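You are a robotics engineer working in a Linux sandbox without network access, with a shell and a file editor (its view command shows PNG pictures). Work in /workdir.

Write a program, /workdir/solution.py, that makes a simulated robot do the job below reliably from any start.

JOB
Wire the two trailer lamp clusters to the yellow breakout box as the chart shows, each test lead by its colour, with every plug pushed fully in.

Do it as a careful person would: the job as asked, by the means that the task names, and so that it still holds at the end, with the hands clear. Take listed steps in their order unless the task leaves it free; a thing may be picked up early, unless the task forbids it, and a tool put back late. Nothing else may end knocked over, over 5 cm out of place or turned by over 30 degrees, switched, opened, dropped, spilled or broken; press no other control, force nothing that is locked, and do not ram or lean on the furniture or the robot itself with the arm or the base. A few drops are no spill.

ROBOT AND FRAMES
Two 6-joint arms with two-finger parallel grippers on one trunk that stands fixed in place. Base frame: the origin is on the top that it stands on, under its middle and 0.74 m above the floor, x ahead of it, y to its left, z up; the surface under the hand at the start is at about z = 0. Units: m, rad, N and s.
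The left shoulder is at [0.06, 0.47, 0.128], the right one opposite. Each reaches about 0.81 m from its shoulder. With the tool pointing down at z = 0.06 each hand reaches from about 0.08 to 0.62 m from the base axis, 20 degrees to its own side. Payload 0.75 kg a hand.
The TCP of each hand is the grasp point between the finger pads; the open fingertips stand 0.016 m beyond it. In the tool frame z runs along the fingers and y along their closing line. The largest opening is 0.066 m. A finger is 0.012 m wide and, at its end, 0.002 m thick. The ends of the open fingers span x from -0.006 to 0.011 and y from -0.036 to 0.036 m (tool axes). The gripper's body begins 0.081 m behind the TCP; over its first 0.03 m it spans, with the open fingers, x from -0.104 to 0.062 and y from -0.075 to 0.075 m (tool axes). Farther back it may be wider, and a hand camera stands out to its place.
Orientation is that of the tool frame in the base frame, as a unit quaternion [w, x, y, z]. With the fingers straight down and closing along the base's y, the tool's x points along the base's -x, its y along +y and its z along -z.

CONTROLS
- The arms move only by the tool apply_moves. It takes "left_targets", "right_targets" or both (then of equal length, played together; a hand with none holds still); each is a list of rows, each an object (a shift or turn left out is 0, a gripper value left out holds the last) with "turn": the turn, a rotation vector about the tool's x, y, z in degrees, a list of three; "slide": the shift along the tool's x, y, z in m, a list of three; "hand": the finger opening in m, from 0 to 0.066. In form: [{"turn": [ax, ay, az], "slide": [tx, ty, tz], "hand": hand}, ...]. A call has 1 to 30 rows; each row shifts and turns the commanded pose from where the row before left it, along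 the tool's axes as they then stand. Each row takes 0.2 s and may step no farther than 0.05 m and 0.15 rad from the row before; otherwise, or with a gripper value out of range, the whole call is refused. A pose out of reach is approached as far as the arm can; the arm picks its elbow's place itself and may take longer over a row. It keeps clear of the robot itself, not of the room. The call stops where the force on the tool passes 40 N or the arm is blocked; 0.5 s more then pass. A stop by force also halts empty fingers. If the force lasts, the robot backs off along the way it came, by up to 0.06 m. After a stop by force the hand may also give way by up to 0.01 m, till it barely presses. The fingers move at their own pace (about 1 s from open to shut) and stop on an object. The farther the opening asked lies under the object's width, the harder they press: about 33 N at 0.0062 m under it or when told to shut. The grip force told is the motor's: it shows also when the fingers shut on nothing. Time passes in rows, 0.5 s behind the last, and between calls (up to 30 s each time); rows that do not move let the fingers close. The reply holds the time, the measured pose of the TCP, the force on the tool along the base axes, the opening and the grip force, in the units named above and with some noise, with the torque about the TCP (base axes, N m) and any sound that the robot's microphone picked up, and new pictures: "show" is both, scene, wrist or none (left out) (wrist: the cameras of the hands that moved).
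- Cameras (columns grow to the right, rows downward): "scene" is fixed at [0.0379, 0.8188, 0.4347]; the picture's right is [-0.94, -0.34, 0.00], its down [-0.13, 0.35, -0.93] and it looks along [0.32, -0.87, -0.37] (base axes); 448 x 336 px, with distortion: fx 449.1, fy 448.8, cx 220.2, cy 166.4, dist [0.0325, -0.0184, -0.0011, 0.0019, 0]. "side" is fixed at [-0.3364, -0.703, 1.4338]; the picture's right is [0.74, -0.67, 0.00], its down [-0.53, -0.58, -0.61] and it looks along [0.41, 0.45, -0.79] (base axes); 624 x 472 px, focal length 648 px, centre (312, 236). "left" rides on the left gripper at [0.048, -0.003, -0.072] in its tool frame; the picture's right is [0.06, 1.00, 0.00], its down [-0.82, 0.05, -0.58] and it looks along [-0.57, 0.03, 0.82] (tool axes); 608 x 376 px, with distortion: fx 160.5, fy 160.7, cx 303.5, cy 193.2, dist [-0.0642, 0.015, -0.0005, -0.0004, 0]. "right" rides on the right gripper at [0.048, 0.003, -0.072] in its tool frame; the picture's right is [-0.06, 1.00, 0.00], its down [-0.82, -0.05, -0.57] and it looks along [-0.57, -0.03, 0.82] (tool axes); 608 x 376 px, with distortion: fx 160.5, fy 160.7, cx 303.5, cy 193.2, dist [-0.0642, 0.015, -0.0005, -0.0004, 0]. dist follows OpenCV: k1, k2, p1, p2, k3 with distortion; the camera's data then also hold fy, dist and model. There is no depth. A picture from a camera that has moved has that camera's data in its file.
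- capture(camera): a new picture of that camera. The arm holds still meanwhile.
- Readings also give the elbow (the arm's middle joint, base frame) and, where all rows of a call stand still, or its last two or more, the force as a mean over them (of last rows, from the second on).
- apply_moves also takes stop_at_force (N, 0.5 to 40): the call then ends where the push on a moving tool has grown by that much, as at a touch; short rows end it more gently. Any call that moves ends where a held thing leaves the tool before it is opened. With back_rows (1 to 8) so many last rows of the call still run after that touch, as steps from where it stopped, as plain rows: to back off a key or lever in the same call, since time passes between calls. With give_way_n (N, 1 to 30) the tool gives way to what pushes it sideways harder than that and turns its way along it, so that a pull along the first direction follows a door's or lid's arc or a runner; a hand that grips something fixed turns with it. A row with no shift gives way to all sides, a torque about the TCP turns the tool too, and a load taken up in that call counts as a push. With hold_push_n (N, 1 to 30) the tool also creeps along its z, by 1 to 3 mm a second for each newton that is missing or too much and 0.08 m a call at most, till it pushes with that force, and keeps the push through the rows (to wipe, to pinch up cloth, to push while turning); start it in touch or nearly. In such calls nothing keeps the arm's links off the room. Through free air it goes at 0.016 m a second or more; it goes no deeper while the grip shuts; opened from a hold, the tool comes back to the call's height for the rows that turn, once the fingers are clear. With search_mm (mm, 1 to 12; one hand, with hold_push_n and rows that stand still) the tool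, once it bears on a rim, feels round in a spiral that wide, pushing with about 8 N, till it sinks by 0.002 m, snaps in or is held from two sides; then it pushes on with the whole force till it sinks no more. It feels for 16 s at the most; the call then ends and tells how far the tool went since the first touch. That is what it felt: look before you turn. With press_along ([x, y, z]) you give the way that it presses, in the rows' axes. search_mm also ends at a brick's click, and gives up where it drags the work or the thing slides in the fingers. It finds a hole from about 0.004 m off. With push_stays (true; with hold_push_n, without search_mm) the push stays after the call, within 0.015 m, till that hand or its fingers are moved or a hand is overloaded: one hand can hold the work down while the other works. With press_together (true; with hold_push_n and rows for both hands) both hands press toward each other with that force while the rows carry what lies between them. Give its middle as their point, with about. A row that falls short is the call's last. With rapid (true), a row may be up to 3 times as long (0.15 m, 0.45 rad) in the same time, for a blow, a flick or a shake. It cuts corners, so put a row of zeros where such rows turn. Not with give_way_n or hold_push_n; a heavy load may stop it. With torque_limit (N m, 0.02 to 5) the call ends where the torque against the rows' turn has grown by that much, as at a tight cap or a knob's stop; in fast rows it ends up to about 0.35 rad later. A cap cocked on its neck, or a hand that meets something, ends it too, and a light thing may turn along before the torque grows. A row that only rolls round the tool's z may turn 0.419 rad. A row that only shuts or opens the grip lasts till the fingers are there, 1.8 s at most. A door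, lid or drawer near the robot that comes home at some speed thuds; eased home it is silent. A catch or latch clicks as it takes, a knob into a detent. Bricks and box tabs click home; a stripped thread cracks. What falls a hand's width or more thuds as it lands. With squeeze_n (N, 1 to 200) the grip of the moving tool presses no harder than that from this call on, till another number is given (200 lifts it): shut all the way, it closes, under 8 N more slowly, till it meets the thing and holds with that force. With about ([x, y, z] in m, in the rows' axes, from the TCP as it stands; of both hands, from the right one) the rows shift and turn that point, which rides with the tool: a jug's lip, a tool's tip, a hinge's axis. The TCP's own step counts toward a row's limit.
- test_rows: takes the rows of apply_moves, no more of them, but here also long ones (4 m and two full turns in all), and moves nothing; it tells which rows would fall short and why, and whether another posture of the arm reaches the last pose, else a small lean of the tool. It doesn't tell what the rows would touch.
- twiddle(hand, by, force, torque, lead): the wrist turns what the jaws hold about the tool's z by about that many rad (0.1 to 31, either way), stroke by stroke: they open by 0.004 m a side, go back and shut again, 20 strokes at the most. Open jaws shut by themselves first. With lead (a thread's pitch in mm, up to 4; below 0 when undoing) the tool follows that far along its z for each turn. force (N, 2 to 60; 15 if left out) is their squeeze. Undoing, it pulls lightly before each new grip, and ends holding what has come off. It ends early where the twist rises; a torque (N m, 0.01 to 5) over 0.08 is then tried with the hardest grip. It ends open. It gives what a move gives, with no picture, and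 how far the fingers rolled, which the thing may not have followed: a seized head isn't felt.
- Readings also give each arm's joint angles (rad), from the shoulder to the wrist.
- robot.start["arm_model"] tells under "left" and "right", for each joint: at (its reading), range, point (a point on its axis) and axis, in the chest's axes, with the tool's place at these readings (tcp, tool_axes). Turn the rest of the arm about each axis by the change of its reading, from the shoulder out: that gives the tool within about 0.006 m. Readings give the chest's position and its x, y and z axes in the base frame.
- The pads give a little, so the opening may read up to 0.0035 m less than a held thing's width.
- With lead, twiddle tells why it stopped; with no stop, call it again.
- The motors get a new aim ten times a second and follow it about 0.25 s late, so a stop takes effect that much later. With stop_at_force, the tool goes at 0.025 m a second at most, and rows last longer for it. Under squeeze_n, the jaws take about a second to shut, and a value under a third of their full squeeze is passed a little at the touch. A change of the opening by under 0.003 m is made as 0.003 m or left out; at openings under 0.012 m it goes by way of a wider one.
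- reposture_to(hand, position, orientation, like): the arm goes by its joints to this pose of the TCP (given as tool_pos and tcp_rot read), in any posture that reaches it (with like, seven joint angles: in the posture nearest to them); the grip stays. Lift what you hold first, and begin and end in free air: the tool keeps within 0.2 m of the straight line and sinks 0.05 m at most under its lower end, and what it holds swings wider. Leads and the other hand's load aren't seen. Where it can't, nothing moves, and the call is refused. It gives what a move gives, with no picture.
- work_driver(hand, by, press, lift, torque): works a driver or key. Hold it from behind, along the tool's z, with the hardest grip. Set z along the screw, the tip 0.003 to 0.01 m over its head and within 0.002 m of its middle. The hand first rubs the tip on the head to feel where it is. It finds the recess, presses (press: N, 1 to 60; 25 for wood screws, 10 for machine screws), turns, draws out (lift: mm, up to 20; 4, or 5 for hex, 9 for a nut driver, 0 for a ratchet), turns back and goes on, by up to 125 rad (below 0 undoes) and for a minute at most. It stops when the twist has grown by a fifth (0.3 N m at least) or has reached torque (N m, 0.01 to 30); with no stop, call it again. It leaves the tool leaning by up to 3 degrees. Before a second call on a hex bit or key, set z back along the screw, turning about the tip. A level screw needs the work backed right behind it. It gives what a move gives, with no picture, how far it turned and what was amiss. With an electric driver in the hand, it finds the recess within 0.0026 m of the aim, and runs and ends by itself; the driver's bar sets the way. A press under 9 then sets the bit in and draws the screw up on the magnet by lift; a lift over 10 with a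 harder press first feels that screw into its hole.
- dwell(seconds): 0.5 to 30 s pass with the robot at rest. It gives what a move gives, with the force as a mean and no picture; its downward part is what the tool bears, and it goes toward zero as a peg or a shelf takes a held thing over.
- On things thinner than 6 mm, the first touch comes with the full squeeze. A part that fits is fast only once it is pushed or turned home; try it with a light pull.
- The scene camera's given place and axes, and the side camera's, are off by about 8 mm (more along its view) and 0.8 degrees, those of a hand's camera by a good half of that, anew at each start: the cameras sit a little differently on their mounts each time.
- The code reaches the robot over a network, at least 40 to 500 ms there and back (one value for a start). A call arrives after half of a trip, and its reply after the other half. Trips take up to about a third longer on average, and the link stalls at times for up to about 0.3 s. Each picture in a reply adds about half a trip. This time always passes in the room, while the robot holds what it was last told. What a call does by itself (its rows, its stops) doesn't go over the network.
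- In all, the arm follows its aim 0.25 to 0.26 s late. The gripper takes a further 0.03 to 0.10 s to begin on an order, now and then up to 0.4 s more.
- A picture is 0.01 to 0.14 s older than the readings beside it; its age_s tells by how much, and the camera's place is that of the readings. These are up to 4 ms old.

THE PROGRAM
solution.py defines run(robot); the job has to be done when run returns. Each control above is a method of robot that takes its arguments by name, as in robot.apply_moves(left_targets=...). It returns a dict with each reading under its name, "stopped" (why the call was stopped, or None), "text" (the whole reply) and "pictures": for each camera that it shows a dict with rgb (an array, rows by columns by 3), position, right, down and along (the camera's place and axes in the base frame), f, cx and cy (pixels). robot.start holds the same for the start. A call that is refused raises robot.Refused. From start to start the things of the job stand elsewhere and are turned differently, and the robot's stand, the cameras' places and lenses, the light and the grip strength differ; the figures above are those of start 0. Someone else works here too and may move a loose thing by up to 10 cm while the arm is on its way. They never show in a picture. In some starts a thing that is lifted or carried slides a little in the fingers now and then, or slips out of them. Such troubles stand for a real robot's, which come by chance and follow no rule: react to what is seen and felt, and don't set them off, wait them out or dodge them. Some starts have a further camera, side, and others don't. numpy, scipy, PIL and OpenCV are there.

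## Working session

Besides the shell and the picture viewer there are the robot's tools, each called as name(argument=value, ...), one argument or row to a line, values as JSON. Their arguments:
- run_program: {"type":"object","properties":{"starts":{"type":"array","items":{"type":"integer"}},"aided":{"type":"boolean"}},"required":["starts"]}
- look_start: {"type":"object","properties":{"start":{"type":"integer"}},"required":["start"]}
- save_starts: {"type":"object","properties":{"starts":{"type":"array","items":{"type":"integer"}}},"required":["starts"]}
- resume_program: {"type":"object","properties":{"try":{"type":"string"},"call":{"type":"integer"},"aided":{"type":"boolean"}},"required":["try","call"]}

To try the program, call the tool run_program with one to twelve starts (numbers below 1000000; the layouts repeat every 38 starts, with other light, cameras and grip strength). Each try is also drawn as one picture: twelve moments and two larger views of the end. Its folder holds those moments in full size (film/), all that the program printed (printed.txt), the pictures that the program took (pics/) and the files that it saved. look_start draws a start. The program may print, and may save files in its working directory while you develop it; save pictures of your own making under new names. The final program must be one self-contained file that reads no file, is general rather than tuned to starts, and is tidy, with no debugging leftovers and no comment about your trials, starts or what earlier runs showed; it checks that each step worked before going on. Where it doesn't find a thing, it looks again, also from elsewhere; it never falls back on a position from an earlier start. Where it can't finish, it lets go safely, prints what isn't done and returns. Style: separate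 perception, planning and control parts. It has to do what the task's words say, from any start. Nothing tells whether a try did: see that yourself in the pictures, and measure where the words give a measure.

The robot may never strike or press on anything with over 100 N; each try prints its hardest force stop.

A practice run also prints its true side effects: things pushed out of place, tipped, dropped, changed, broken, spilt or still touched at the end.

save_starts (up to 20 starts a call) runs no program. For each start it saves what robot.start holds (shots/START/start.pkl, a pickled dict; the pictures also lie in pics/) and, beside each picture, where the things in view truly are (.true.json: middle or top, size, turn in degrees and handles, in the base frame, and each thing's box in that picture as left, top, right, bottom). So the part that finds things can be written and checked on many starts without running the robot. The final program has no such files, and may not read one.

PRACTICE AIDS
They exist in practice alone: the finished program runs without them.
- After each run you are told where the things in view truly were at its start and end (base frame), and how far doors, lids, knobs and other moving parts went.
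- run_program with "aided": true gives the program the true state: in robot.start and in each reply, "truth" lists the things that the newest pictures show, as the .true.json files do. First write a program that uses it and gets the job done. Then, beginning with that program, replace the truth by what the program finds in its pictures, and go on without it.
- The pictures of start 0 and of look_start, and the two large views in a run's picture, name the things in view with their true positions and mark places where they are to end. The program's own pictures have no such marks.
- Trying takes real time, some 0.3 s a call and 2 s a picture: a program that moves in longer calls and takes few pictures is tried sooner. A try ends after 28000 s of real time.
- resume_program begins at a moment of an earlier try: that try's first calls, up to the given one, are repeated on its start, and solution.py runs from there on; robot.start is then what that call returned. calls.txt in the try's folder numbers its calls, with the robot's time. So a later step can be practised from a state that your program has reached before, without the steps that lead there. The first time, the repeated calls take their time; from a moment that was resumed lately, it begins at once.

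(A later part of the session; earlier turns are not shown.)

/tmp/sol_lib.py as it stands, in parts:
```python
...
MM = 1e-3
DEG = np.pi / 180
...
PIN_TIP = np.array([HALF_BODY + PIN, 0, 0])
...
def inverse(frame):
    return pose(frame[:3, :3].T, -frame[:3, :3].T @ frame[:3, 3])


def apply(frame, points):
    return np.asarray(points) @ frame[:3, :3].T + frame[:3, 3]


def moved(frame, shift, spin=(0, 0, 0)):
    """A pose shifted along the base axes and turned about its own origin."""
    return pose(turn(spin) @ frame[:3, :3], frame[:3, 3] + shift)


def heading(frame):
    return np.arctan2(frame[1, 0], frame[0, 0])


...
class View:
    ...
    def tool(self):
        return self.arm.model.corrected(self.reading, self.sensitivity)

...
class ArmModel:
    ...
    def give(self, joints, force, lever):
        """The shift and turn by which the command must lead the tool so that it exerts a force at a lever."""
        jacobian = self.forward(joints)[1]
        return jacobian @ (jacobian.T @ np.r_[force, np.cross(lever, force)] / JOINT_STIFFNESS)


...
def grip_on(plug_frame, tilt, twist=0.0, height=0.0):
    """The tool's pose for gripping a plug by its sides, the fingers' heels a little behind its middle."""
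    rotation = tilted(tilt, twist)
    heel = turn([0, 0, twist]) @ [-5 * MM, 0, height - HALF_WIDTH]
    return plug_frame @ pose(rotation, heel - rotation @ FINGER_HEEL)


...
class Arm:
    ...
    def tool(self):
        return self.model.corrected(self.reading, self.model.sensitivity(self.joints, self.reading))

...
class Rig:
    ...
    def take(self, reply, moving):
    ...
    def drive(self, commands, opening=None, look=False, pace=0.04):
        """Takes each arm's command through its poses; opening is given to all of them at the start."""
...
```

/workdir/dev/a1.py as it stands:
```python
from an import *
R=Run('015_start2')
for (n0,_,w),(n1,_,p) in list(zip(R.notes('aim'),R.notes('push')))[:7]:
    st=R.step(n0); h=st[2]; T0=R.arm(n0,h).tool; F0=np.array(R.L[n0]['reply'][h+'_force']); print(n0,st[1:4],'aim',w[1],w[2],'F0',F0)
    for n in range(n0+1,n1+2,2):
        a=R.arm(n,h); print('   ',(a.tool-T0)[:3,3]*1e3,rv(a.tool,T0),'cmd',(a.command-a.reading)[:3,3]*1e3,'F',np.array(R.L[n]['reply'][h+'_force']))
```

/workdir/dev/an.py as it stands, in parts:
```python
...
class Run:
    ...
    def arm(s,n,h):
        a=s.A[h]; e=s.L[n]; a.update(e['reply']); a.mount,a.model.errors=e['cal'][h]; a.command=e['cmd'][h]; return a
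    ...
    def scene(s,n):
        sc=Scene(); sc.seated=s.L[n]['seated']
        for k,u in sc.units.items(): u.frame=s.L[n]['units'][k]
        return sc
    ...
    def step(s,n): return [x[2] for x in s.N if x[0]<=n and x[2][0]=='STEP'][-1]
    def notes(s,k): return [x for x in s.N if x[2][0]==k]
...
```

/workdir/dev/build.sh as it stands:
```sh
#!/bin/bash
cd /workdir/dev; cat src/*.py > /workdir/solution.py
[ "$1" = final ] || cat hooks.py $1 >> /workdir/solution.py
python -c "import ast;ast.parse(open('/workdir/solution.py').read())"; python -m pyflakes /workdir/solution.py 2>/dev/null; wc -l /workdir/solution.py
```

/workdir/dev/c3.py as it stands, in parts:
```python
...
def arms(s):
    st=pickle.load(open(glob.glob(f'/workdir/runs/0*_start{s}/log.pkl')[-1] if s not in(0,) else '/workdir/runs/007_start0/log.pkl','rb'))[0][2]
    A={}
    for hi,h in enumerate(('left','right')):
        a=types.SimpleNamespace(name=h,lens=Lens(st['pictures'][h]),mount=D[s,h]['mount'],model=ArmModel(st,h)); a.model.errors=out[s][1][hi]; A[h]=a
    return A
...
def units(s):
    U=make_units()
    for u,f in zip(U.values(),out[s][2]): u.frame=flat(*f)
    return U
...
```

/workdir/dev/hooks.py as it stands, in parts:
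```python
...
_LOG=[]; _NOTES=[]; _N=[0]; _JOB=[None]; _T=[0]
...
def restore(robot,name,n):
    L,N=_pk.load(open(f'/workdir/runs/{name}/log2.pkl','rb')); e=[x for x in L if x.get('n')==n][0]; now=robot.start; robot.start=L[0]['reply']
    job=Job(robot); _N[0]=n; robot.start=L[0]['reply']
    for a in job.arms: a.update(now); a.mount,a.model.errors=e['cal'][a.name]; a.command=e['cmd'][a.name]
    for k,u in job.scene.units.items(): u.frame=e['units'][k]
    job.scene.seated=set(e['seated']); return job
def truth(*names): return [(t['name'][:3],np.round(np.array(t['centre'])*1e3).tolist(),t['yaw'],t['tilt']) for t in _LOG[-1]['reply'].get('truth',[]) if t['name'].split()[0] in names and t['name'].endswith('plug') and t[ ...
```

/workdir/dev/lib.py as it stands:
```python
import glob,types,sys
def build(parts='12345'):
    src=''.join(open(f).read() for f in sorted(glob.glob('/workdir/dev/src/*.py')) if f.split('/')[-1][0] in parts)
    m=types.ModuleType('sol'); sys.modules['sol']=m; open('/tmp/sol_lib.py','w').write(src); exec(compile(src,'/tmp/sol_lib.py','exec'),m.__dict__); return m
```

View /workdir/start0/pics/000_side.png

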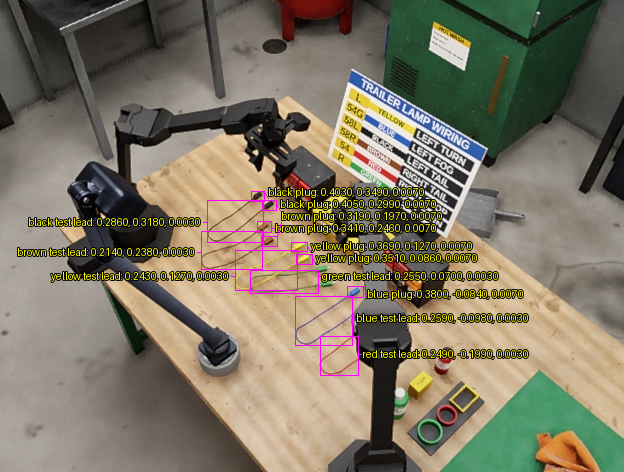

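View /workdir/runs/015_start2/film.png

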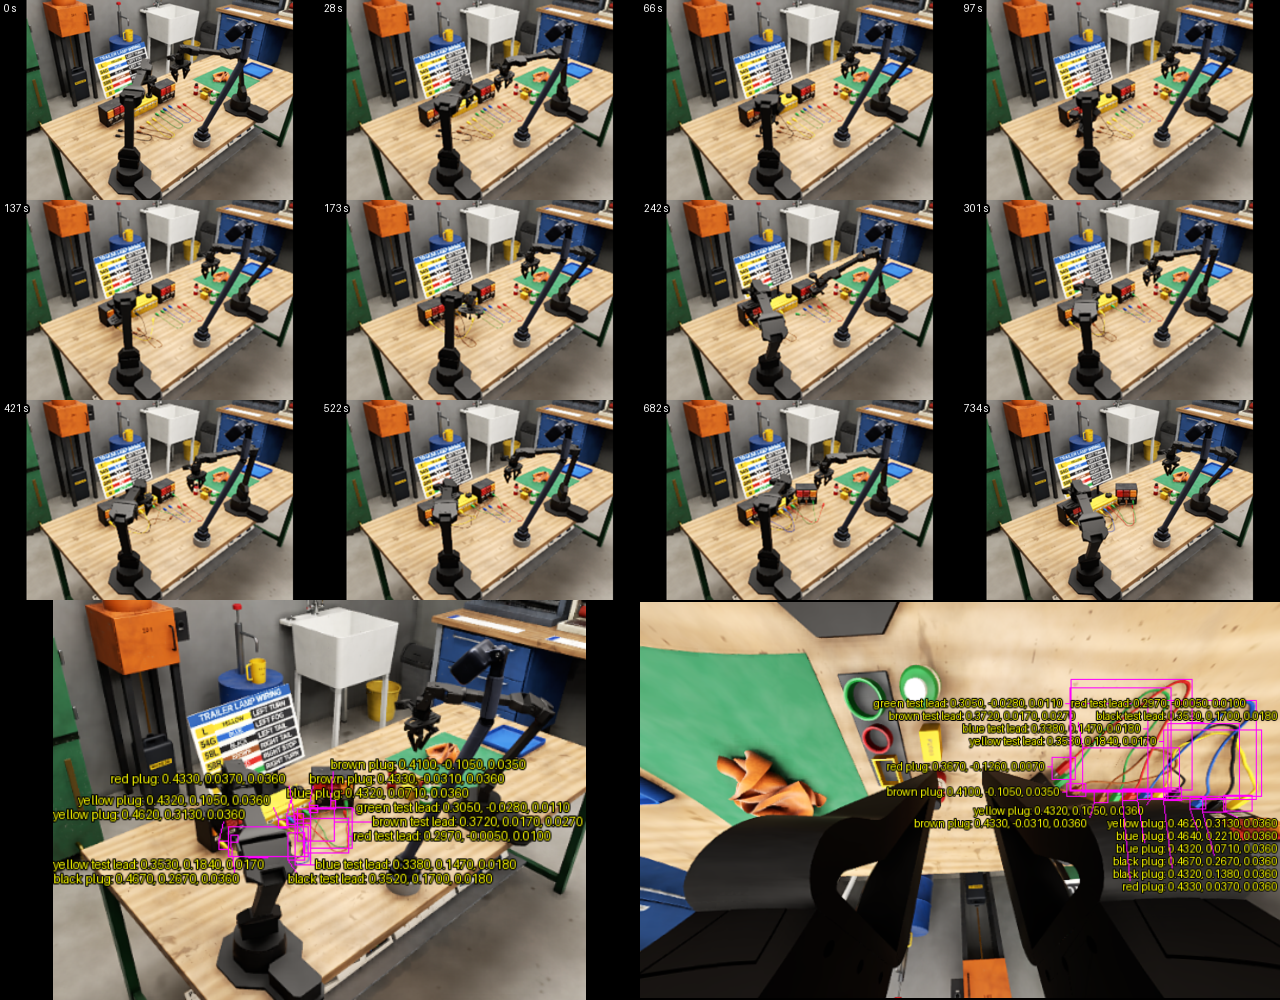

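```bash
cd /workdir; cat runs/016_start2/printed.txt | cut -c1-250; cd dev; python a1.py | cut -c1-200; sed -n 1,5p ../runs/015_start2/calls.txt | cut -c1-300
```

```text
4 [ 1.3  0.4 -0. ] [-9.6  4.3  0.8]  
8 [ 3.1  0.3 -0. ] [-7.5  0.4 -0.3]  
11 [ 4.8  0.7 -0.1] [-15.3   4.3  -1.7]  
13 [ 6.5  0.8 -0. ] [-16.4   3.7  -1.6]  
15 [ 7.9  1.  -0.3] [-22.5   5.4  -2.2]  
('wiggle', 15, 3) [ 8.7  1.4 -0.4] [-26.4   6.2   0. ]  [('yel', [449.0, 312.0, 37.0], -87.0, 88), ('bla', [455.0, 267.0, 36.0], -88.0, 90), ('bla', [431.0, 140.0, 36.0], -90.0, 90)]
('wiggle', 15, 5) [12.5  4.1 -0.1] [-17.2   3.9  -2.2]  [('yel', [452.0, 315.0, 37.0], -87.0, 88), ('bla', [457.0, 270.0, 36.0], -90.0, 90), ('bla', [431.0, 140.0, 36.0], -90.0, 90)]
('wiggle', 15, 7) [15.7  6.5 -0.5] [-21.1   7.2  -1. ]  [('yel', [455.0, 317.0, 37.0], -88.0, 89), ('bla', [458.0, 273.0, 36.0], -91.0, 90), ('bla', [431.0, 140.0, 36.0], -90.0, 90)]
('wiggle', 17, 5) [19.7  9.2 -0.7] [-21.5   8.2   1.6]  [('yel', [459.0, 320.0, 37.0], -90.0, 89), ('bla', [461.0, 275.0, 36.0], -93.0, 90), ('bla', [431.0, 140.0, 36.0], -90.0, 90)]
('wiggle', 17, 7) [24.3 11.4 -0.6] [-21.9   9.7   1.6]  [('yel', [463.0, 322.0, 37.0], -91.0, 89), ('bla', [464.0, 277.0, 36.0], -94.0, 90), ('bla', [431.0, 140.0, 36.0], -90.0, 90)]
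('wiggle', 19, 5) [30.8 12.9 -0.4] [-12.1   3.6   1. ]  [('yel', [469.0, 324.0, 37.0], -92.0, 89), ('bla', [469.0, 279.0, 36.0], -96.0, 90), ('bla', [431.0, 140.0, 36.0], -90.0, 90)]
seated 2 steps 0 pushes 0 mishaps 0 calls 103 t 165.9 cpu 0
23 ['black', 'left', ('box', '58L')] aim [-0.   1.2 -0.7] [ 0.3 -1.1] F0 [-7.6  8.3  0.8]
    [ 1.4 -1.2  0.2] [-0.1 -0.1 -0.5] cmd [ 9.3 -0.8  7.7] F [-10.7   9.4   2.8]
    [ 1.5 -1.3  0.3] [-0.3 -0.1 -0.2] cmd [12.3  1.9  8.5] F [-8.2  2.7  3.9]
    [ 5.6 -1.2  1. ] [-0.1 -0.3 -0.5] cmd [14.1  4.4  8.6] F [-12.6   8.1   0.8]
    [ 8.6 -1.4  1.1] [-0.2 -0.2 -0.2] cmd [15.2  4.6  8.5] F [-13.8  11.6   1.5]
    [10.4 -1.2  0.7] [-0.6 -0.3 -0. ] cmd [22.6  9.6 10.5] F [-17.8   9.9   4.6]
    [14.2 -1.1  0.7] [-0.4 -0.3  0. ] cmd [25.5 12.1 11.4] F [-22.1  11.4   2.1]
63 ['black', 'left', ('left', 'TAIL')] aim [-0.3 -0.6 -0.1] [ 2.6 -1.1] F0 [-8.8  5.9  0.7]
    [ 3.4 -0.   0.7] [ 0.  -0.1  0. ] cmd [ 6.2 -1.3  6.5] F [-7.2  5.4 -0.7]
    [4.4 0.3 0.7] [ 0.2 -0.2  0.1] cmd [9.1 0.1 7.6] F [-10.7   5.    2.9]
    [5.6 0.2 0.8] [-0.  -0.2  0.1] cmd [12.9  3.6  9.4] F [-13.9   4.7   2. ]
    [9.6 0.8 0.7] [ 0. -0.  0.] cmd [14.6  4.7 10.4] F [-20.2   7.    2.7]
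    [10.4  0.5  0.6] [-0.1 -0.   0.4] cmd [19.6  8.3 12.5] F [-24.6   8.1   4.8]
    [11.5  0.8  0.6] [0.  0.2 0.5] cmd [23.4 11.4 14.5] F [-27.    6.7   5.6]
    [14.5  0.5  0.5] [ 0.1 -0.   0.3] cmd [ 5.  -3.   5.5] F [-8.   5.4  4.1]
92 ['yellow', 'left', ('left', 'TURN')] aim [1.3 0.3 0.1] [ 3.1 -1.2] F0 [-9.3  4.5  1.8]
    [1.4 0.5 0.1] [ 0.1  0.  -0.2] cmd [ 6.4 -1.2  7.4] F [-9.   2.8 -0.1]
    [ 2.2  0.1 -0.1] [0. 0. 0.] cmd [8.4 0.4 8.6] F [-11.2   4.9  -1.6]
    [3.7 0.5 0. ] [0.1 0.  0.1] cmd [12.1  2.6 10.7] F [-13.3   3.7  -0.7]
    [ 5.3  0.5 -0.2] [-0.1 -0.2  0.3] cmd [15.1  5.  13. ] F [-12.1   1.3   0.1]
    [ 7.5  0.7 -0.1] [0.1 0.1 0.1] cmd [17.6  6.2 13.9] F [-21.6   4.9  -1.9]
    [ 8.4  0.8 -0.3] [ 0.2 -0.2  0.4] cmd [21.4  8.7 16.3] F [-27.5   6.1  -1.5]
    [11.   2.7 -0.4] [ 0.4 -0.1  0.2] cmd [23.2  9.3 18.5] F [-25.6   5.8  -1.7]
    [14.9  4.9 -0.7] [ 0.8 -0.   0.3] cmd [23.3  7.2 18.7] F [-31.8   8.    1. ]
    [20.7  8.5 -0.9] [ 1.2  0.1 -0.2] cmd [20.6  3.8 18.8] F [-22.4   6.1  -2.2]
129 ['yellow', 'left', ('box', 'L')] aim [ 0.1  1.  -0.7] [ 0.4 -0.7] F0 [-7.4 10.   0.4]
    [6.  3.2 1.2] [-0.   0.1  0.2] cmd [ 3.6 -3.9  7.3] F [-6.5  8.5  1.4]
    [ 6.5 -0.2 -0.7] [ 0.1  0.2 -0.1] cmd [11.5  2.5  9.9] F [-10.7  10.1  -0.4]
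    [ 7.8 -0.9 -1. ] [-0.1  0.2 -0.3] cmd [20.   9.2 12. ] F [-11.7   8.4  -0.9]
    [11.  -1.2 -1.4] [-0.   0.2 -0.2] cmd [24.1 12.5 13.3] F [-15.3  11.8  -4. ]
    [14.4 -1.1 -1.6] [-0.1  0.1 -0.4] cmd [28.3 15.4 14.2] F [-18.4  10.8  -2.7]
    [15.7 -0.8 -1.5] [-0.   0.4 -0.1] cmd [36.7 21.2 15.8] F [-22.6  11.6  -2.3]
    [20.7 -0.6 -1.9] [0.3 0.4 0. ] cmd [42.1 26.9 17.9] F [-28.4  13.2  -1.7]
162 ['green', 'right', ('right', 'TURN')] aim [-0.4 -1.7 -0.6] [ 0.2 -0.7] F0 [-6.7 -6.   2.1]
    [3.3 0.8 0.4] [0.  0.  0.4] cmd [7.2 1.4 6. ] F [-6.5 -3.9  1.5]
    [4.9 1.3 0.5] [0.3 0.  0.1] cmd [ 9.4 -1.1  6.9] F [-8.9 -4.9  1.9]
    [7.7 1.4 0.6] [0.2 0.  0.3] cmd [14.3 -5.2  8.7] F [-14.1  -7.3  -1. ]
    [9.8 1.6 0.2] [ 0.3  0.  -0.2] cmd [18.  -7.4 10. ] F [-14.   -3.4   2.6]
    [10.9  1.6  0.1] [0.1 0.  0. ] cmd [ 23.6 -11.4  12. ] F [-22.4 -10.5   1.6]
    [11.4  1.7  0.1] [ 0.4  0.1 -0.3] cmd [ 29.2 -15.5  13.9] F [-25.5  -8.4   3.4]
    [17.8 -0.3  0.4] [ 0.2 -0.2  0.1] cmd [ 30.1 -17.4  15.5] F [-22.   -6.   -2.1]
195 ['green', 'right', ('box', 'R')] aim [ 2.3 -1.3  0.7] [-0.5 -0.5] F0 [-3.4 -6.7  2.6]
    [1.2 0.3 0.2] [ 0.  -0.2  0.4] cmd [ 8.3 -1.3  7.1] F [0.8 3.2 3.1]
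    [ 1.3  0.2 -0.2] [-0.1  0.   0.8] cmd [16.6 -5.5  8.4] F [-6.7 -6.   1.7]
    [ 4.   1.7 -0.7] [ 0.1 -0.2  0.6] cmd [ 22.1 -11.3   9.7] F [-11.3 -13.9   0.1]
    [ 8.2  1.7 -0.7] [-0.1 -0.2  0.7] cmd [ 28.4 -15.5  10.6] F [-14.8 -15.8   0.2]
    [ 9.4  1.8 -0.7] [-0.1 -0.2  0.6] cmd [ 36.2 -19.9  11.5] F [-18.5 -17.    0.6]
    [13.4  2.1 -0.8] [-0.2 -0.1  0.1] cmd [ 41.3 -24.4  12.4] F [-20.9 -18.2   0.3]
241 ['brown', 'left', ('box', '58R')] aim [-0.1 -0.2 -0.1] [-0.6 -0.9] F0 [-9.5 20.2 -1.2]
    [3.6 0.2 0.3] [ 0.2 -0.1  0.3] cmd [ 9.   1.7 10.8] F [-11.7  19.4  -2. ]
    [ 4.   0.  -0.2] [ 0.3 -0.1 -0. ] cmd [17.6  6.3 12. ] F [-11.3  18.3  -1.1]
    [ 6.1  0.2 -0.2] [ 0.1 -0.2 -0.2] cmd [25.3 10.5 12.8] F [-12.1  13.5  -0.7]
    [ 9.5  0.2 -0.4] [ 0.1 -0.2  0.2] cmd [31.1 15.  13.9] F [-17.3  19.7  -0.8]
    [10.8  0.3 -0.4] [0.3 0.2 0.5] cmd [39.4 19.4 14.6] F [-20.3  21.4   0.1]
    [11.4  0.5 -0.3] [0.1 0.4 0.8] cmd [55.  28.  16.1] F [-27.1  24.2   1.3]
    [16.8 -1.  -0.7] [0.3 0.2 1.3] cmd [59.9 33.9 17.3] F [-27.8  23.2   1.1]
    [19.8 -2.3 -0.7] [-0.1 -0.2  0.3] cmd [ 2.6 -0.3 10.6] F [  7.7 -19.1   5.7]
1 1.4 s reposture_to
2 3.0 s reposture_to
3 4.4 s apply_moves
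4 5.2 s apply_moves
5 6.8 s apply_moves
```

```bash
cd /workdir; for s in 2 9 20; do echo == $s; grep -E "STEP|push|MISHAP" runs/015_start$s/notes.txt | awk '/STEP/{st=$4" "$5" "$6} /push/{print $1, st, $0}' | sed -E 's/ [0-9]+ t[0-9]+ push//' | cut -c1-200 | tail -n 22; done
```

```text
== 2
34 black left (box,58L) 2:0.4 4:0.4 6:0.5 6:2.6 6:4.6 6:6.9 8:7.6 10:8.8 12:9.5 12:11.8 end 14 13.2 snap
75 black left (left,TAIL) 2:2.1 4:2.6 6:3.1 8:3.5 10:4.3 10:7.2 12:8.3 14:8.7 16:9.1 18:9.5 20:10.2 end 20 13.2 snap
109 yellow left (left,TURN) 2:1.8 4:2.0 6:2.6 8:3.6 10:4.1 12:4.7 14:5.7 14:7.7 16:7.9 18:8.7 20:8.8 22:9.6 22:11.5 22:13.7 22:15.4 22:17.0 22:21.4 end 22 21.4 
142 yellow left (box,L) 2:5.0 4:5.1 6:5.6 8:6.3 10:6.8 10:9.3 12:10.0 12:12.6 14:13.4 16:13.8 18:14.7 20:15.6 end 20 19.6 snap
175 green right (right,TURN) 2:1.8 4:2.1 6:3.5 8:4.5 8:6.3 10:7.6 12:8.4 14:8.9 16:9.5 18:9.6 20:10.0 22:11.5 end 22 16.4 snap
206 green right (box,R) 2:2.6 4:2.6 6:2.6 6:4.1 8:5.4 8:7.8 8:9.7 10:10.1 12:10.8 12:12.4 end 12 14.8 snap
255 brown left (box,58R) 2:2.4 4:2.6 6:2.9 6:4.9 8:5.0 8:6.6 8:8.4 10:8.7 12:9.6 14:10.0 16:10.2 16:12.8 16:15.6 end 16 18.7 snap
341 brown right (right,TAIL) 2:3.8 2:5.4 4:6.3 6:7.2 6:8.8 6:10.7 8:11.8 10:12.5 12:13.2 14:14.5 end 14 16.5 snap
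366 blue left (left,FOG) 2:-0.5 4:-0.5 6:-0.5 8:-0.5 10:-0.4 end 10 -0.448 
390 blue left (left,FOG) 2:1.7 4:2.0 6:2.8 8:3.6 10:4.5 12:5.1 12:6.8 14:8.0 16:8.3 18:9.2 18:11.3 20:12.5 22:13.7 22:15.7 22:17.7 22:19.4 end 22 19.4 
436 blue left (box,54G) 2:4.3 4:4.7 6:5.3 8:6.3 8:8.0 10:9.0 10:11.6 12:12.2 14:12.6 16:13.6 18:13.9 20:14.9 end 20 18.6 snap
463 red right (box,54) 2:2.4 4:3.6 4:7.2 6:8.2 8:9.2 8:12.6 end 8 14.3 snap
== 9
28 green right (right,TURN) 2:-1.3 4:-1.3 6:-1.0 8:-1.0 10:-1.1 end 10 -1.06 
48 green right (right,TURN) 2:-0.7 4:-0.7 6:-0.5 8:-0.5 8:2.4 8:4.8 10:5.8 12:6.4 14:7.4 16:8.1 18:9.2 end 18 12.1 snap
78 green right (box,R) 2:-0.7 4:-0.7 6:-0.7 8:0.7 8:4.4 8:7.5 10:8.5 12:9.2 end 12 12.7 snap
100 yellow left (box,L) 2:-1.5 4:-1.5 6:-1.3 8:-1.3 10:-1.2 end 10 -1.21 
118 yellow left (box,L) 2:1.5 4:1.6 6:2.6 6:5.1 8:6.0 10:6.5 12:7.1 14:7.6 16:8.8 end 16 12 snap
140 yellow left (left,TURN) 2:-3.6 4:-3.6 6:-3.5 8:-3.5 10:-3.5 end 10 -3.51 
153 yellow left (left,TURN) 2:-3.3 4:-3.3 6:-3.3 8:-3.3 10:-3.3 end 10 -3.3 
166 yellow left (left,TURN) 2:0.9 4:1.0 6:1.2 8:1.5 10:2.1 end 10 2.06 
179 yellow left (left,TURN) 2:-3.8 4:-3.7 6:-3.7 8:-3.7 10:-3.7 end 10 -3.7 
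192 yellow left (left,TURN) 2:-3.2 4:-2.7 6:-2.7 8:-2.3 10:-2.3 end 10 -2.3 
205 yellow left (left,TURN) 2:-2.8 4:-2.8 6:-2.8 8:-2.8 10:-2.8 end 10 -2.81 
226 yellow left (left,TURN) 2:5.5 2:10.8 2:15.8 2:21.1 end 2 21.1 
255 black left (box,58L) 2:1.3 4:1.9 6:2.5 6:5.3 8:5.6 10:6.7 12:7.6 14:8.0 end 14 10.5 snap
== 20
36 green right (right,TURN) 2:-2.2 4:-2.2 6:-2.2 8:-2.1 10:-1.8 end 10 -1.85 
53 green right (right,TURN) 2:-1.3 4:-1.3 6:-1.3 8:-1.3 8:1.7 8:4.6 10:6.1 12:7.1 end 12 10 snap
81 green right (box,R) 2:2.4 4:3.3 6:3.5 8:4.4 8:7.3 10:8.1 12:9.1 end 12 12.6 snap
109 yellow left (box,L) 2:1.9 4:2.9 6:3.5 8:4.7 8:7.6 10:8.5 12:9.4 14:9.7 16:10.8 end 16 12.3 snap
137 yellow left (left,TURN) 2:-0.9 4:-0.8 6:-0.6 8:-0.9 8:2.3 8:4.7 8:6.8 10:7.4 12:7.8 14:9.1 end 14 10.7 snap
162 black left (left,TAIL) 2:-1.8 4:-1.8 6:-1.8 8:-1.7 10:-1.7 end 10 -1.74 
179 black left (left,TAIL) 2:2.0 4:2.1 6:3.5 8:4.9 10:5.5 12:6.2 14:6.6 16:7.3 end 16 10.4 snap
204 black left (box,58L) 2:-6.5 4:-6.5 6:-6.5 8:-6.5 10:-6.5 end 10 -6.54 
217 black left (box,58L) 2:-6.2 4:-6.1 6:-6.1 8:-6.1 10:-6.1 end 10 -6.11 
231 black left (box,58L) 2:-1.5 4:-1.5 6:-1.5 8:-0.4 8:1.2 10:1.3 end 10 1.31 
244 black left (box,58L) 2:-7.2 4:-7.1 6:-6.9 8:-6.9 10:-6.9 end 10 -6.91 
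257 black left (box,58L) 2:-3.5 4:-3.5 6:-3.5 8:-3.5 10:-3.2 end 10 -3.18 
270 black left (box,58L) 2:-3.6 4:-3.6 6:-3.6 8:-3.6 10:-3.6 end 10 -3.6 
```

```bash
cd /workdir/dev; cat > x2.py <<'EOF'
def _run(robot):
    np.set_printoptions(precision=1,suppress=True,linewidth=200)
    job=restore(robot,'015_start2',92); rig=job.rig; arm=job.arms[0]; fr=job.scene.units['left'].frame; d=fr[:3,0]
    tip=apply(inverse(grip_on(np.eye(4),30*DEG)),PIN_TIP); T0=arm.tool; C0=arm.command; p0=apply(T0,tip); lever=p0-T0[:3,3]
    y,z=fr[:3,1],fr[:3,2]
    def cmd(F,spin=np.zeros(3)):
        g=arm.model.give(arm.joints,F,lever); adv=(apply(arm.tool,tip)-p0)@d; piv=lever-0.005*d
        return moved(C0,d*adv+g[:3]-np.cross(spin,piv),g[3:]+spin)
    def go(name,cs,look=False,**k):
        rig.drive({arm:cs},look=look,**k); print(name,(apply(arm.tool,tip)-p0)*1e3,Rotation.from_matrix(arm.tool[:3,:3]@T0[:3,:3].T).as_rotvec()/DEG,np.array(_LOG[-1]['reply']['left_force']),np.array(_LOG[-1]['reply']['left_torque'])*10,rig.heard,truth('yellow','black')[:2] if look else '')
    go(0,[cmd(d*0)],True)
    for F in (4,8,11,13): go(F,[cmd(d*F)],F>10)
    for ax,name in ((y,'pitch'),(z,'yaw'),(d,'roll')):
      for a in (-1.5,-3,0,1.5,3,0):
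        if not rig.heard: go((name,a),[cmd(d*13,ax*a*DEG*(3 if name=='roll' else 1))],a!=0)
EOF
./build.sh x2.py
```

```text
1324 /workdir/solution.py
```

resume_program(
  try="015_start2",
  call=92,
  aided=true,
)

```text
start 2: the program ran to its end; ended at 162 s after 23 calls; force stops 0; side effects: yellow test lead a is still touched; picture: runs/017_start2/film.png
truly, at the start (base frame, m): yellow test lead middle [0.221, 0.095, 0.003]; yellow plug middle [0.339, 0.119, 0.007], turned -88.0 degrees; yellow plug middle [0.341, 0.07, 0.007], turned -90.0 degrees; blue test lead middle [0.262, -0.089, 0.003]; blue plug middle [0.38, -0.063, 0.007], turned -89.0 degrees; blue plug middle [0.381, -0.113, 0.007], turned -89.0 degrees; black test lead middle [0.281, 0.248, 0.003]; black plug middle [0.36, 0.34, 0.007], turned -52.0 degrees; black plug middle [0.39, 0.3, 0.007], turned -52.0 degrees; brown test lead middle [0.215, 0.144, 0.003]; brown plug middle [0.31, 0.221, 0.007], turned -61.0 degrees; brown plug middle [0.329, 0.181, 0.007], turned -65.0 degrees; red test lead middle [0.217, -0.172, 0.003]; red plug middle [0.337, -0.158, 0.007], turned -95.0 degrees; red plug middle [0.333, -0.208, 0.007], turned -95.0 degrees; green test lead middle [0.253, -0.01, 0.003]
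truly, at the end (base frame, m): yellow test lead middle [0.306, 0.23, 0.012]; yellow plug middle [0.453, 0.315, 0.035], turned -88.0 degrees; yellow plug middle [0.342, 0.075, 0.007], turned -137.0 degrees; blue test lead middle [0.262, -0.089, 0.003]; blue plug middle [0.38, -0.063, 0.007], turned -89.0 degrees; blue plug middle [0.381, -0.113, 0.007], turned -89.0 degrees; black test lead middle [0.33, 0.214, 0.02]; black plug middle [0.457, 0.27, 0.036], turned -90.0 degrees; black plug middle [0.431, 0.14, 0.036], turned -90.0 degrees; brown test lead middle [0.227, 0.228, 0.005]; brown plug middle [0.335, 0.257, 0.008], turned 110.0 degrees; brown plug middle [0.342, 0.205, 0.007], turned 69.0 degrees; red test lead middle [0.217, -0.172, 0.003]; red plug middle [0.337, -0.158, 0.007], turned -95.0 degrees; red plug middle [0.333, -0.208, 0.007], turned -95.0 degrees; green test lead middle [0.253, -0.01, 0.003]
4.1  2. ]  [('yel', [449.0, 312.0, 37.0], -86.0, 89), ('bla', [455.0, 267.0, 36.0], -88.0, 90)]
('pitch', -3) [10.5  2.8  0.6] [ 0.3 -3.   1. ] [-14.2   0.5   6.3] [0.1 4.1 2.8]  [('yel', [451.0, 313.0, 36.0], -86.0, 90), ('bla', [456.0, 268.0, 36.0], -89.0, 90)]
('pitch', 0) [11.   2.5  0.1] [ 0.5 -0.3 -0.5] [-20.5   6.4  -0.6] [-1.6 -2.8 -1.8]  
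('pitch', 1.5) [11.1  2.6 -0.3] [ 0.3  1.6 -0.1] [-23.9   6.9   1. ] [-1.4 -2.7 -2.1]  [('yel', [451.0, 314.0, 37.0], -88.0, 87), ('bla', [456.0, 268.0, 36.0], -89.0, 90)]
('pitch', 3) [11.1  2.6 -1.3] [ 0.3  2.9 -0. ] [-21.5   6.3  -1.7] [-1.2 -3.4 -1.5]  [('yel', [451.0, 314.0, 37.0], -88.0, 87), ('bla', [456.0, 268.0, 36.0], -89.0, 90)]
('pitch', 0) [12.8  3.6 -1.9] [0.6 0.7 1. ] [-11.1  -0.5   7.3] [0.3 4.8 2.3]  
('yaw', -1.5) [13.   3.1 -2.1] [ 0.5  0.7 -0.9] [-14.2   0.    5. ] [2.6 2.3 1.5]  [('yel', [452.0, 314.0, 36.0], -88.0, 91), ('bla', [456.0, 269.0, 36.0], -90.0, 90)]
('yaw', -3) [13.4  3.  -2.4] [ 0.3  1.  -2.2] [-13.3  -0.8   5. ] [2.6 2.5 1.6]  [('yel', [452.0, 315.0, 35.0], -89.0, 91), ('bla', [456.0, 269.0, 36.0], -90.0, 90)]
('yaw', 0) [14.2  4.1 -1.6] [ 0.4  0.  -0. ] [-19.9   6.   -0.4] [-4.3  2.3 -1.6]  
('yaw', 1.5) [14.3  4.3 -1.6] [ 0.7 -0.2  0.7] [-19.9   7.6  -2.4] [-3.8  1.  -2.6]  [('yel', [453.0, 315.0, 36.0], -87.0, 91), ('bla', [456.0, 270.0, 36.0], -90.0, 90)]
('yaw', 3) [14.5  4.8 -1.8] [1.1 0.1 1.9] [-23.9   8.2  -0.6] [-3.7  0.6 -3.6]  [('yel', [453.0, 315.0, 36.0], -87.0, 91), ('bla', [456.0, 270.0, 36.0], -90.0, 90)]
('yaw', 0) [14.4  3.9 -2.1] [0.9 0.6 0.7] [-18.9   0.1   8.3] [2.9 4.2 0.6]  
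('roll', -1.5) [15.2  4.3 -2.7] [-3.2  0.6  0.1] [-13.8   0.1   8.3] [3.4 4.2 0. ]  [('yel', [453.0, 315.0, 35.0], -88.0, 92), ('bla', [456.0, 270.0, 36.0], -90.0, 90)]
('roll', -3) [15.3  4.1 -3. ] [-8.   1.  -0.2] [-14.8   2.9   9.6] [ 3.1  4.6 -0.6]  [('yel', [453.0, 315.0, 35.0], -88.0, 92), ('bla', [456.0, 270.0, 36.0], -90.0, 90)]
('roll', 0) [15.5  4.2 -2.1] [-0.2  0.1  0.4] [-21.3   6.8  -0.8] [-3.9  1.8 -0.5]  
('roll', 1.5) [15.3  4.3 -2.3] [4.6 0.5 0.3] [-22.2   7.6  -1.4] [-4.6  2.2 -0.2]  [('yel', [453.0, 315.0, 36.0], -88.0, 91), ('bla', [456.0, 270.0, 36.0], -90.0, 90)]
('roll', 3) [15.3  4.2 -2.4] [9.1 0.5 0.3] [-22.7   7.8  -2.3] [-4.9  3.4  0.1]  [('yel', [453.0, 315.0, 36.0], -88.0, 91), ('bla', [456.0, 270.0, 36.0], -90.0, 90)]
('roll', 0) [16.   4.1 -2.9] [1.5 0.5 0. ] [-15.7  -1.3   7.4] [3.5 3.6 0.4]  
seated 2 steps 0 pushes 0 mishaps 0 calls 115 t 161.5 cpu 1
```

```bash
cd /workdir/dev; cat > xh.py <<'EOF'
class Exp:
    def __init__(s,robot,run,n,h,unit,cols):
        np.set_printoptions(precision=1,suppress=True,linewidth=200)
        s.job=restore(robot,run,n); s.rig=s.job.rig; s.arm=s.job.arms[h]; s.fr=s.job.scene.units[unit].frame; s.d,s.y,s.z=s.fr[:3,:3].T; s.cols=cols
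        s.tip=apply(inverse(grip_on(np.eye(4),30*DEG)),PIN_TIP); s.T0=s.arm.tool; s.C0=s.arm.command; s.p0=apply(s.T0,s.tip); s.lever=s.p0-s.T0[:3,3]
    def cmd(s,F,spin=np.zeros(3),lead=0):
        g=s.arm.model.give(s.arm.joints,F,s.lever); adv=(apply(s.arm.tool,s.tip)-s.p0)@s.d; piv=s.lever-0.005*s.d
        return moved(s.C0,s.d*(adv+lead)+g[:3]-np.cross(spin,piv),g[3:]+spin)
    def tell(s,name,look):
        r=_LOG[-1]['reply']; arm=s.arm
        print(name,(apply(arm.tool,s.tip)-s.p0)*1e3,np.array(r[arm.name+'_force']).round(),s.rig.heard,' '.join('%s %d %d %d y%d t%d;'%(a,*b,c+90,d) for a,b,c,d in truth(*s.cols)[:2]) if look else '')
    def go(s,name,cs,look=False,**k):
        s.rig.drive({s.arm:cs},look=look,**k); s.tell(name,look)
    def rapid(s,name,cs,**k):
        rows=[]
        for c in cs:
            C=s.arm.command; rows.append({'slide':(C[:3,:3].T@(c-C)[:3,3]).tolist(),'turn':(Rotation.from_matrix(C[:3,:3].T@c[:3,:3]).as_rotvec()/DEG).tolist()}); s.arm.command=c
        try: s.rig.take(s.rig.robot.apply_moves(show='wrist',rapid=True,**{s.arm.name+'_targets':rows},**k),[s.arm])
        except Mishap as m: print(m)
        s.tell(name,True)
EOF
cat xh.py > x3.py; cat >> x3.py <<'EOF'
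def _run(robot):
    e=Exp(robot,'015_start2',92,0,'left',('yellow','black')); d,z=e.d,e.z
    for F in (4,8,11,13): e.go(F,[e.cmd(d*F)],F>12)
    for F,Z in ((13,6),(13,12),(16,12),(19,12),(22,14),(24,16),(26,18),(28,20)):
        if not e.rig.heard: e.go((F,Z),[e.cmd(d*F-z*Z)],True)
    e.go(0,[e.cmd(d*0)],True)
EOF
./build.sh x3.py
```

```text
1335 /workdir/solution.py
```

resume_program(
  try="015_start2",
  call=92,
  aided=true,
)

```text
start 2: the program ran to its end; ended at 152 s after 13 calls; force stops 0; side effects: yellow test lead a is still touched; picture: runs/018_start2/film.png
truly, at the start (base frame, m): yellow test lead middle [0.221, 0.095, 0.003]; yellow plug middle [0.339, 0.119, 0.007], turned -88.0 degrees; yellow plug middle [0.341, 0.07, 0.007], turned -90.0 degrees; blue test lead middle [0.262, -0.089, 0.003]; blue plug middle [0.38, -0.063, 0.007], turned -89.0 degrees; blue plug middle [0.381, -0.113, 0.007], turned -89.0 degrees; black test lead middle [0.281, 0.248, 0.003]; black plug middle [0.36, 0.34, 0.007], turned -52.0 degrees; black plug middle [0.39, 0.3, 0.007], turned -52.0 degrees; brown test lead middle [0.215, 0.144, 0.003]; brown plug middle [0.31, 0.221, 0.007], turned -61.0 degrees; brown plug middle [0.329, 0.181, 0.007], turned -65.0 degrees; red test lead middle [0.217, -0.172, 0.003]; red plug middle [0.337, -0.158, 0.007], turned -95.0 degrees; red plug middle [0.333, -0.208, 0.007], turned -95.0 degrees; green test lead middle [0.253, -0.01, 0.003]
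truly, at the end (base frame, m): yellow test lead middle [0.302, 0.227, 0.011]; yellow plug middle [0.448, 0.312, 0.035], turned -87.0 degrees; yellow plug middle [0.342, 0.075, 0.007], turned -135.0 degrees; blue test lead middle [0.262, -0.089, 0.003]; blue plug middle [0.38, -0.063, 0.007], turned -89.0 degrees; blue plug middle [0.381, -0.113, 0.007], turned -89.0 degrees; black test lead middle [0.329, 0.212, 0.02]; black plug middle [0.454, 0.266, 0.036], turned -88.0 degrees; black plug middle [0.431, 0.14, 0.036], turned -90.0 degrees; brown test lead middle [0.222, 0.225, 0.005]; brown plug middle [0.33, 0.255, 0.007], turned 111.0 degrees; brown plug middle [0.339, 0.205, 0.007], turned 72.0 degrees; red test lead middle [0.217, -0.172, 0.003]; red plug middle [0.337, -0.158, 0.007], turned -95.0 degrees; red plug middle [0.333, -0.208, 0.007], turned -95.0 degrees; green test lead middle [0.253, -0.01, 0.003]
4 [ 1.4  0.5 -0.2] [-10.   5.   0.]  
8 [ 2.8  0.4 -0.1] [-9.  2. -1.]  
11 [ 4.1  0.7 -0.1] [-16.   5.  -1.]  
13 [ 5.7  0.9 -0. ] [-17.   4.  -2.]  yel 445 312 37 y3 t89; bla 454 266 36 y2 t90;
(13, 6) [ 6.6  0.6 -0.4] [-15.   2.   5.]  yel 447 312 37 y3 t88; bla 454 266 36 y2 t90;
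(13, 12) [ 7.3  1.  -1.6] [-14.   3.   8.]  yel 447 312 36 y2 t90; bla 454 266 36 y2 t90;
(16, 12) [ 7.5  0.9 -2.2] [-17.   3.   7.]  yel 447 312 35 y2 t91; bla 454 266 36 y2 t90;
(19, 12) [ 7.8  1.  -2.7] [-23.   3.   7.]  yel 448 312 35 y3 t92; bla 454 266 36 y2 t90;
(22, 14) [ 7.8  1.  -2.9] [-22.   0.  11.]  yel 448 312 35 y3 t92; bla 454 266 36 y2 t90;
(24, 16) [ 8.4  1.1 -3.9] [-24.   1.  15.]  yel 448 312 35 y3 t94; bla 454 266 36 y2 t90;
(26, 18) [ 8.4  1.2 -4.1] [-30.   4.  15.]  yel 448 312 35 y3 t94; bla 454 266 36 y2 t90;
(28, 20) [ 8.5  1.4 -4.1] [-29.   2.  16.]  yel 448 312 35 y3 t94; bla 454 266 36 y2 t90;
0 [ 8.4  0.8 -3.6] [ 2. -2. -2.]  yel 448 312 35 y3 t94; bla 454 266 36 y2 t90;
seated 2 steps 0 pushes 0 mishaps 0 calls 105 t 152.2 cpu 0
```

```bash
cd /workdir/dev; cat xh.py > x3.py; cat >> x3.py <<'EOF'
def _run(robot):
    e=Exp(robot,'015_start2',92,0,'left',('yellow','black')); d,z=e.d,e.z
    for F in (4,8,11,13,13): e.go(F,[e.cmd(d*F)])
    e.go(0,[e.cmd(d*0)],True)
    for F in (20,26,32,38,44):
        if not e.rig.heard: e.rapid(('jab',F),[e.cmd(d*F),e.cmd(d*0)])
EOF
./build.sh x3.py
```

```text
1335 /workdir/solution.py
```

resume_program(
  try="015_start2",
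  call=92,
  aided=true,
)

```text
start 2: the program ran to its end; ended at 151 s after 11 calls; force stops 0; side effects: yellow test lead a is still touched; picture: runs/019_start2/film.png
truly, at the start (base frame, m): yellow test lead middle [0.221, 0.095, 0.003]; yellow plug middle [0.339, 0.119, 0.007], turned -88.0 degrees; yellow plug middle [0.341, 0.07, 0.007], turned -90.0 degrees; blue test lead middle [0.262, -0.089, 0.003]; blue plug middle [0.38, -0.063, 0.007], turned -89.0 degrees; blue plug middle [0.381, -0.113, 0.007], turned -89.0 degrees; black test lead middle [0.281, 0.248, 0.003]; black plug middle [0.36, 0.34, 0.007], turned -52.0 degrees; black plug middle [0.39, 0.3, 0.007], turned -52.0 degrees; brown test lead middle [0.215, 0.144, 0.003]; brown plug middle [0.31, 0.221, 0.007], turned -61.0 degrees; brown plug middle [0.329, 0.181, 0.007], turned -65.0 degrees; red test lead middle [0.217, -0.172, 0.003]; red plug middle [0.337, -0.158, 0.007], turned -95.0 degrees; red plug middle [0.333, -0.208, 0.007], turned -95.0 degrees; green test lead middle [0.253, -0.01, 0.003]
truly, at the end (base frame, m): yellow test lead middle [0.314, 0.24, 0.013]; yellow plug middle [0.461, 0.323, 0.037], turned -91.0 degrees; yellow plug middle [0.341, 0.077, 0.007], turned -145.0 degrees; blue test lead middle [0.262, -0.089, 0.003]; blue plug middle [0.38, -0.063, 0.007], turned -89.0 degrees; blue plug middle [0.381, -0.113, 0.007], turned -89.0 degrees; black test lead middle [0.334, 0.222, 0.02]; black plug middle [0.462, 0.278, 0.036], turned -94.0 degrees; black plug middle [0.431, 0.14, 0.036], turned -90.0 degrees; brown test lead middle [0.237, 0.238, 0.005]; brown plug middle [0.347, 0.261, 0.008], turned 107.0 degrees; brown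 plug middle [0.349, 0.205, 0.007], turned 62.0 degrees; red test lead middle [0.217, -0.172, 0.003]; red plug middle [0.337, -0.158, 0.007], turned -95.0 degrees; red plug middle [0.333, -0.208, 0.007], turned -95.0 degrees; green test lead middle [0.253, -0.01, 0.003]
4 [ 1.4  0.5 -0.2] [-10.   5.   0.]  
8 [ 2.8  0.4 -0.1] [-9.  2. -1.]  
11 [ 4.1  0.7 -0.1] [-16.   5.  -1.]  
13 [ 5.7  0.9 -0. ] [-17.   4.  -2.]  
13 [ 6.7  0.8 -0. ] [-17.   4.  -2.]  
0 [ 6.6  0.4 -0.2] [-6.  4.  0.]  yel 447 312 37 y3 t88; bla 454 266 36 y2 t90;
('jab', 20) [ 7.   0.4 -0.1] [-2.  2.  1.]  yel 447 312 37 y3 t89; bla 454 266 36 y2 t90;
('jab', 26) [ 8.   0.5 -0.3] [-2.  1. -0.]  yel 448 312 37 y3 t88; bla 454 266 36 y2 t90;
('jab', 32) [11.1  3.2  0.1] [-2.  4. -9.]  yel 451 314 37 y2 t88; bla 456 269 36 y1 t90;
('jab', 38) [16.1  7.3 -0.1] [ 5.  3. -4.]  yel 456 318 37 y1 t88; bla 458 273 36 y-2 t90;
('jab', 44) [22.7 12.1 -0.5] [ 4.  5. -2.]  yel 461 323 37 y-1 t89; bla 462 278 36 y-4 t90;
seated 2 steps 0 pushes 0 mishaps 0 calls 103 t 151.2 cpu 0
```

```bash
cd /workdir/dev; cat > a2.py <<'EOF'
from an import *
for name in ('015_start2','015_start9','015_start20'):
  R=Run(name); print(name)
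  for (n0,_,w),(n1,_,p) in zip(R.notes('aim'),R.notes('push')):
    st=R.step(n0); h=st[2]; col=st[1]
    n=max(k for k in range(n0) if R.L[k].get('pics')); a=R.arm(n,h); T=a.tool
    tr=[t for t in R.truth(n,col+' plug') if np.linalg.norm(np.array(t['centre'])-T[:3,3])<0.035]
    if not tr: print(n0,col,'no truth',p[-3:]); continue
    t=tr[0]; P=T@inverse(grip_on(np.eye(4),30*DEG))
    m=min(k for k in range(n1,len(R.L)) if R.L[k].get('pics') and any(np.linalg.norm(np.array(u['centre'])-t['centre'])<0.07 for u in R.truth(k,col+' plug'))) if 'snap' in p[-1] or p[-2]>15 else None
    after=[u for u in R.truth(m,col+' plug') if np.linalg.norm(np.array(u['centre'])-t['centre'])<0.07][0] if m else None
    seat=R.scene(n0).seat(st[3])
    print(n0,col,h[0],st[3][1],'held true yaw %d pitch %d'%(t['yaw']+90,t['tilt']-90),'est %.1f %.1f'%(heading(P)/DEG,P[2,0]/DEG),'true-est',(np.array(t['centre'])-P[:3,3])/MM,'| F',p[-3],'%.1f'%p[-2],p[-1],'| seat yaw %.1f'%(heading(seat)/DEG), (after['yaw']+90,after['tilt']-90,(np.array(after['centre'])-seat[:3,3])/MM) if after else '')
EOF
python a2.py | sed 's/array//g'
```

```text
015_start2
23 black l 58L held true yaw 1 pitch -1 est 0.4 -0.9 true-est [10.2 -3.7 -1.6] | F 14.0 13.2 snap | seat yaw -0.1 (0.0, -1, ([ 8.8, -5.2, -0. ]))
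63 black l TAIL held true yaw 3 pitch -1 est 2.6 -1.3 true-est [11.5 -3.4 -1.9] | F 20.0 13.2 snap | seat yaw 2.5 (3.0, -1, ([ 8.9, -5.1,  1. ]))
92 yellow l TURN held true yaw 3 pitch -1 est 3.1 -1.4 true-est [10.2 -3.7 -2. ] | F 22.0 21.4  | seat yaw 3.1 (-2.0, -1, ([16.1,  3.8, -0. ]))
129 yellow l L held true yaw 1 pitch 1 est 0.5 -1.3 true-est [ 2.2 -3.5 -1.5] | F 20.0 19.6 snap | seat yaw 0.0 (0.0, 0, ([ 9.3, -4.6, -0. ]))
162 green no truth [22.0, np.float64(16.439549655164427), 'snap']
195 green no truth [12.0, np.float64(14.772011690263788), 'snap']
241 brown l 58R held true yaw 180 pitch -1 est -0.6 -0.6 true-est [ 8.8 -3.5 -1.2] | F 16.0 18.7 snap | seat yaw -0.7 (180.0, 0, ([12.6, -5.9, -0. ]))
330 brown r TAIL held true yaw 184 pitch -1 est 5.0 -1.3 true-est [ 8.3 -5.1  0.5] | F 14.0 16.5 snap | seat yaw 2.3 (182.0, -1, ([ 5.2, -5.3, -0. ]))
361 blue l FOG held true yaw -4 pitch -1 est -4.0 -1.6 true-est [10.1 -4.  -1.6] | F 10.0 -0.4  | seat yaw -4.1 
374 blue l FOG held true yaw -3 pitch -1 est -3.1 -1.6 true-est [10.5 -3.7 -1.6] | F 22.0 19.4  | seat yaw -3.0 (0.0, -1, ([ 14.2, -11.7,  -0. ]))
423 blue l 54G held true yaw 1 pitch 1 est 0.7 0.7 true-est [ 4.5 -3.7 -1.8] | F 20.0 18.6 snap | seat yaw 0.9 (1.0, 0, ([ 8.2, -5.3, -0. ]))
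456 red r 54 held true yaw 2 pitch 0 est 3.0 -0.2 true-est [ 8.9 -4.8 -2.7] | F 8.0 14.3 snap | seat yaw 0.8 (1.0, 0, ([ 8.9, -4.7, -0. ]))
015_start9
23 green no truth [10.0, np.float64(-1.0554274352332766), '']
36 green no truth [18.0, np.float64(12.107385193226598), 'snap']
69 green no truth [12.0, np.float64(12.743238783536018), 'snap']
95 yellow l L held true yaw 1 pitch -1 est 0.2 -1.4 true-est [ 0.7  0.7 -0.8] | F 10.0 -1.2  | seat yaw 0.0 
108 yellow l L held true yaw 1 pitch 0 est 0.3 -1.6 true-est [ 0.7 -0.2 -0.8] | F 16.0 12.0 snap | seat yaw 0.2 (-25.0, 0, ([-37.3,  35.2, -29. ]))
135 yellow l TURN held true yaw 0 pitch -1 est 0.1 -1.8 true-est [-0.2  0.2 -1.4] | F 10.0 -3.5  | seat yaw 0.1 
148 yellow l TURN held true yaw 0 pitch -1 est 0.0 -1.9 true-est [-0.8 -0.4 -1. ] | F 10.0 -3.3  | seat yaw 0.0 
161 yellow l TURN held true yaw 1 pitch -1 est 0.2 -1.9 true-est [-0.5  0.4 -0.6] | F 10.0 2.1  | seat yaw 0.1 
174 yellow l TURN held true yaw 0 pitch -1 est -0.0 -2.0 true-est [-0.9 -0.2 -1.4] | F 10.0 -3.7  | seat yaw 0.1 
187 yellow l TURN held true yaw 1 pitch -1 est 0.5 -2.0 true-est [-0.3  0.6 -1.2] | F 10.0 -2.3  | seat yaw 0.2 
200 yellow l TURN held true yaw 1 pitch 3 est 0.3 -1.7 true-est [-0.9 -0.2 -0.6] | F 10.0 -2.8  | seat yaw 0.1 
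222 yellow l TURN held true yaw 0 pitch -5 est -0.3 -1.1 true-est [11.9 -0.4 -0. ] | F 2.0 21.1  | seat yaw -0.2 (15.0, -5, ([ 15.,   3., -28.]))
246 black l 58L held true yaw 1 pitch -1 est 0.5 -0.1 true-est [ 1.6  0.1 -0.7] | F 14.0 10.5 snap | seat yaw 0.0 (1.0, -1, ([-1.8,  0.3, -0. ]))
015_start20
31 green no truth [10.0, np.float64(-1.8463448739589328), '']
44 green no truth [12.0, np.float64(10.032605368327355), 'snap']
73 green no truth [12.0, np.float64(12.567428405920657), 'snap']
99 yellow l L held true yaw 0 pitch 0 est 0.4 -0.7 true-est [-1.   0.1 -1.2] | F 16.0 12.3 snap | seat yaw 0.1 (-1.0, 0, ([-70.9,  33.9, -29. ]))
126 yellow l TURN held true yaw 9 pitch 0 est 8.3 -0.6 true-est [ 0.3  0.2 -1.8] | F 14.0 10.7 snap | seat yaw 8.3 (9.0, 0, ([-3. ,  0.2, -0. ]))
157 black l TAIL held true yaw 8 pitch 0 est 8.2 -0.1 true-est [ 1.8  1.  -1.2] | F 10.0 -1.7  | seat yaw 8.3 
170 black l TAIL held true yaw 9 pitch 1 est 8.1 -0.1 true-est [ 1.6  1.2 -1.2] | F 16.0 10.4 snap | seat yaw 8.4 (9.0, 1, ([-2.1,  0.4, -0. ]))
199 black l 58L held true yaw 0 pitch 0 est 0.2 -0.1 true-est [ 7.1  0.2 -1.3] | F 10.0 -6.5  | seat yaw 0.1 
212 black l 58L held true yaw 1 pitch 0 est 0.4 -0.1 true-est [ 6.9  0.1 -1.9] | F 10.0 -6.1  | seat yaw 0.1 
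225 black l 58L held true yaw 1 pitch 3 est 0.2 -0.0 true-est [ 7.6  0.2 -1.6] | F 10.0 1.3  | seat yaw 0.2 
239 black l 58L held true yaw 0 pitch 3 est 0.0 -0.0 true-est [ 7.4  0.6 -1.8] | F 10.0 -6.9  | seat yaw 0.0 
252 black l 58L held true yaw 1 pitch 8 est 0.2 -0.0 true-est [ 8.2  0.1 -2.8] | F 10.0 -3.2  | seat yaw 0.2 
265 black l 58L held true yaw 1 pitch 11 est 0.1 0.0 true-est [ 7.6  0.2 -1.5] | F 10.0 -3.6  | seat yaw -0.1 
```

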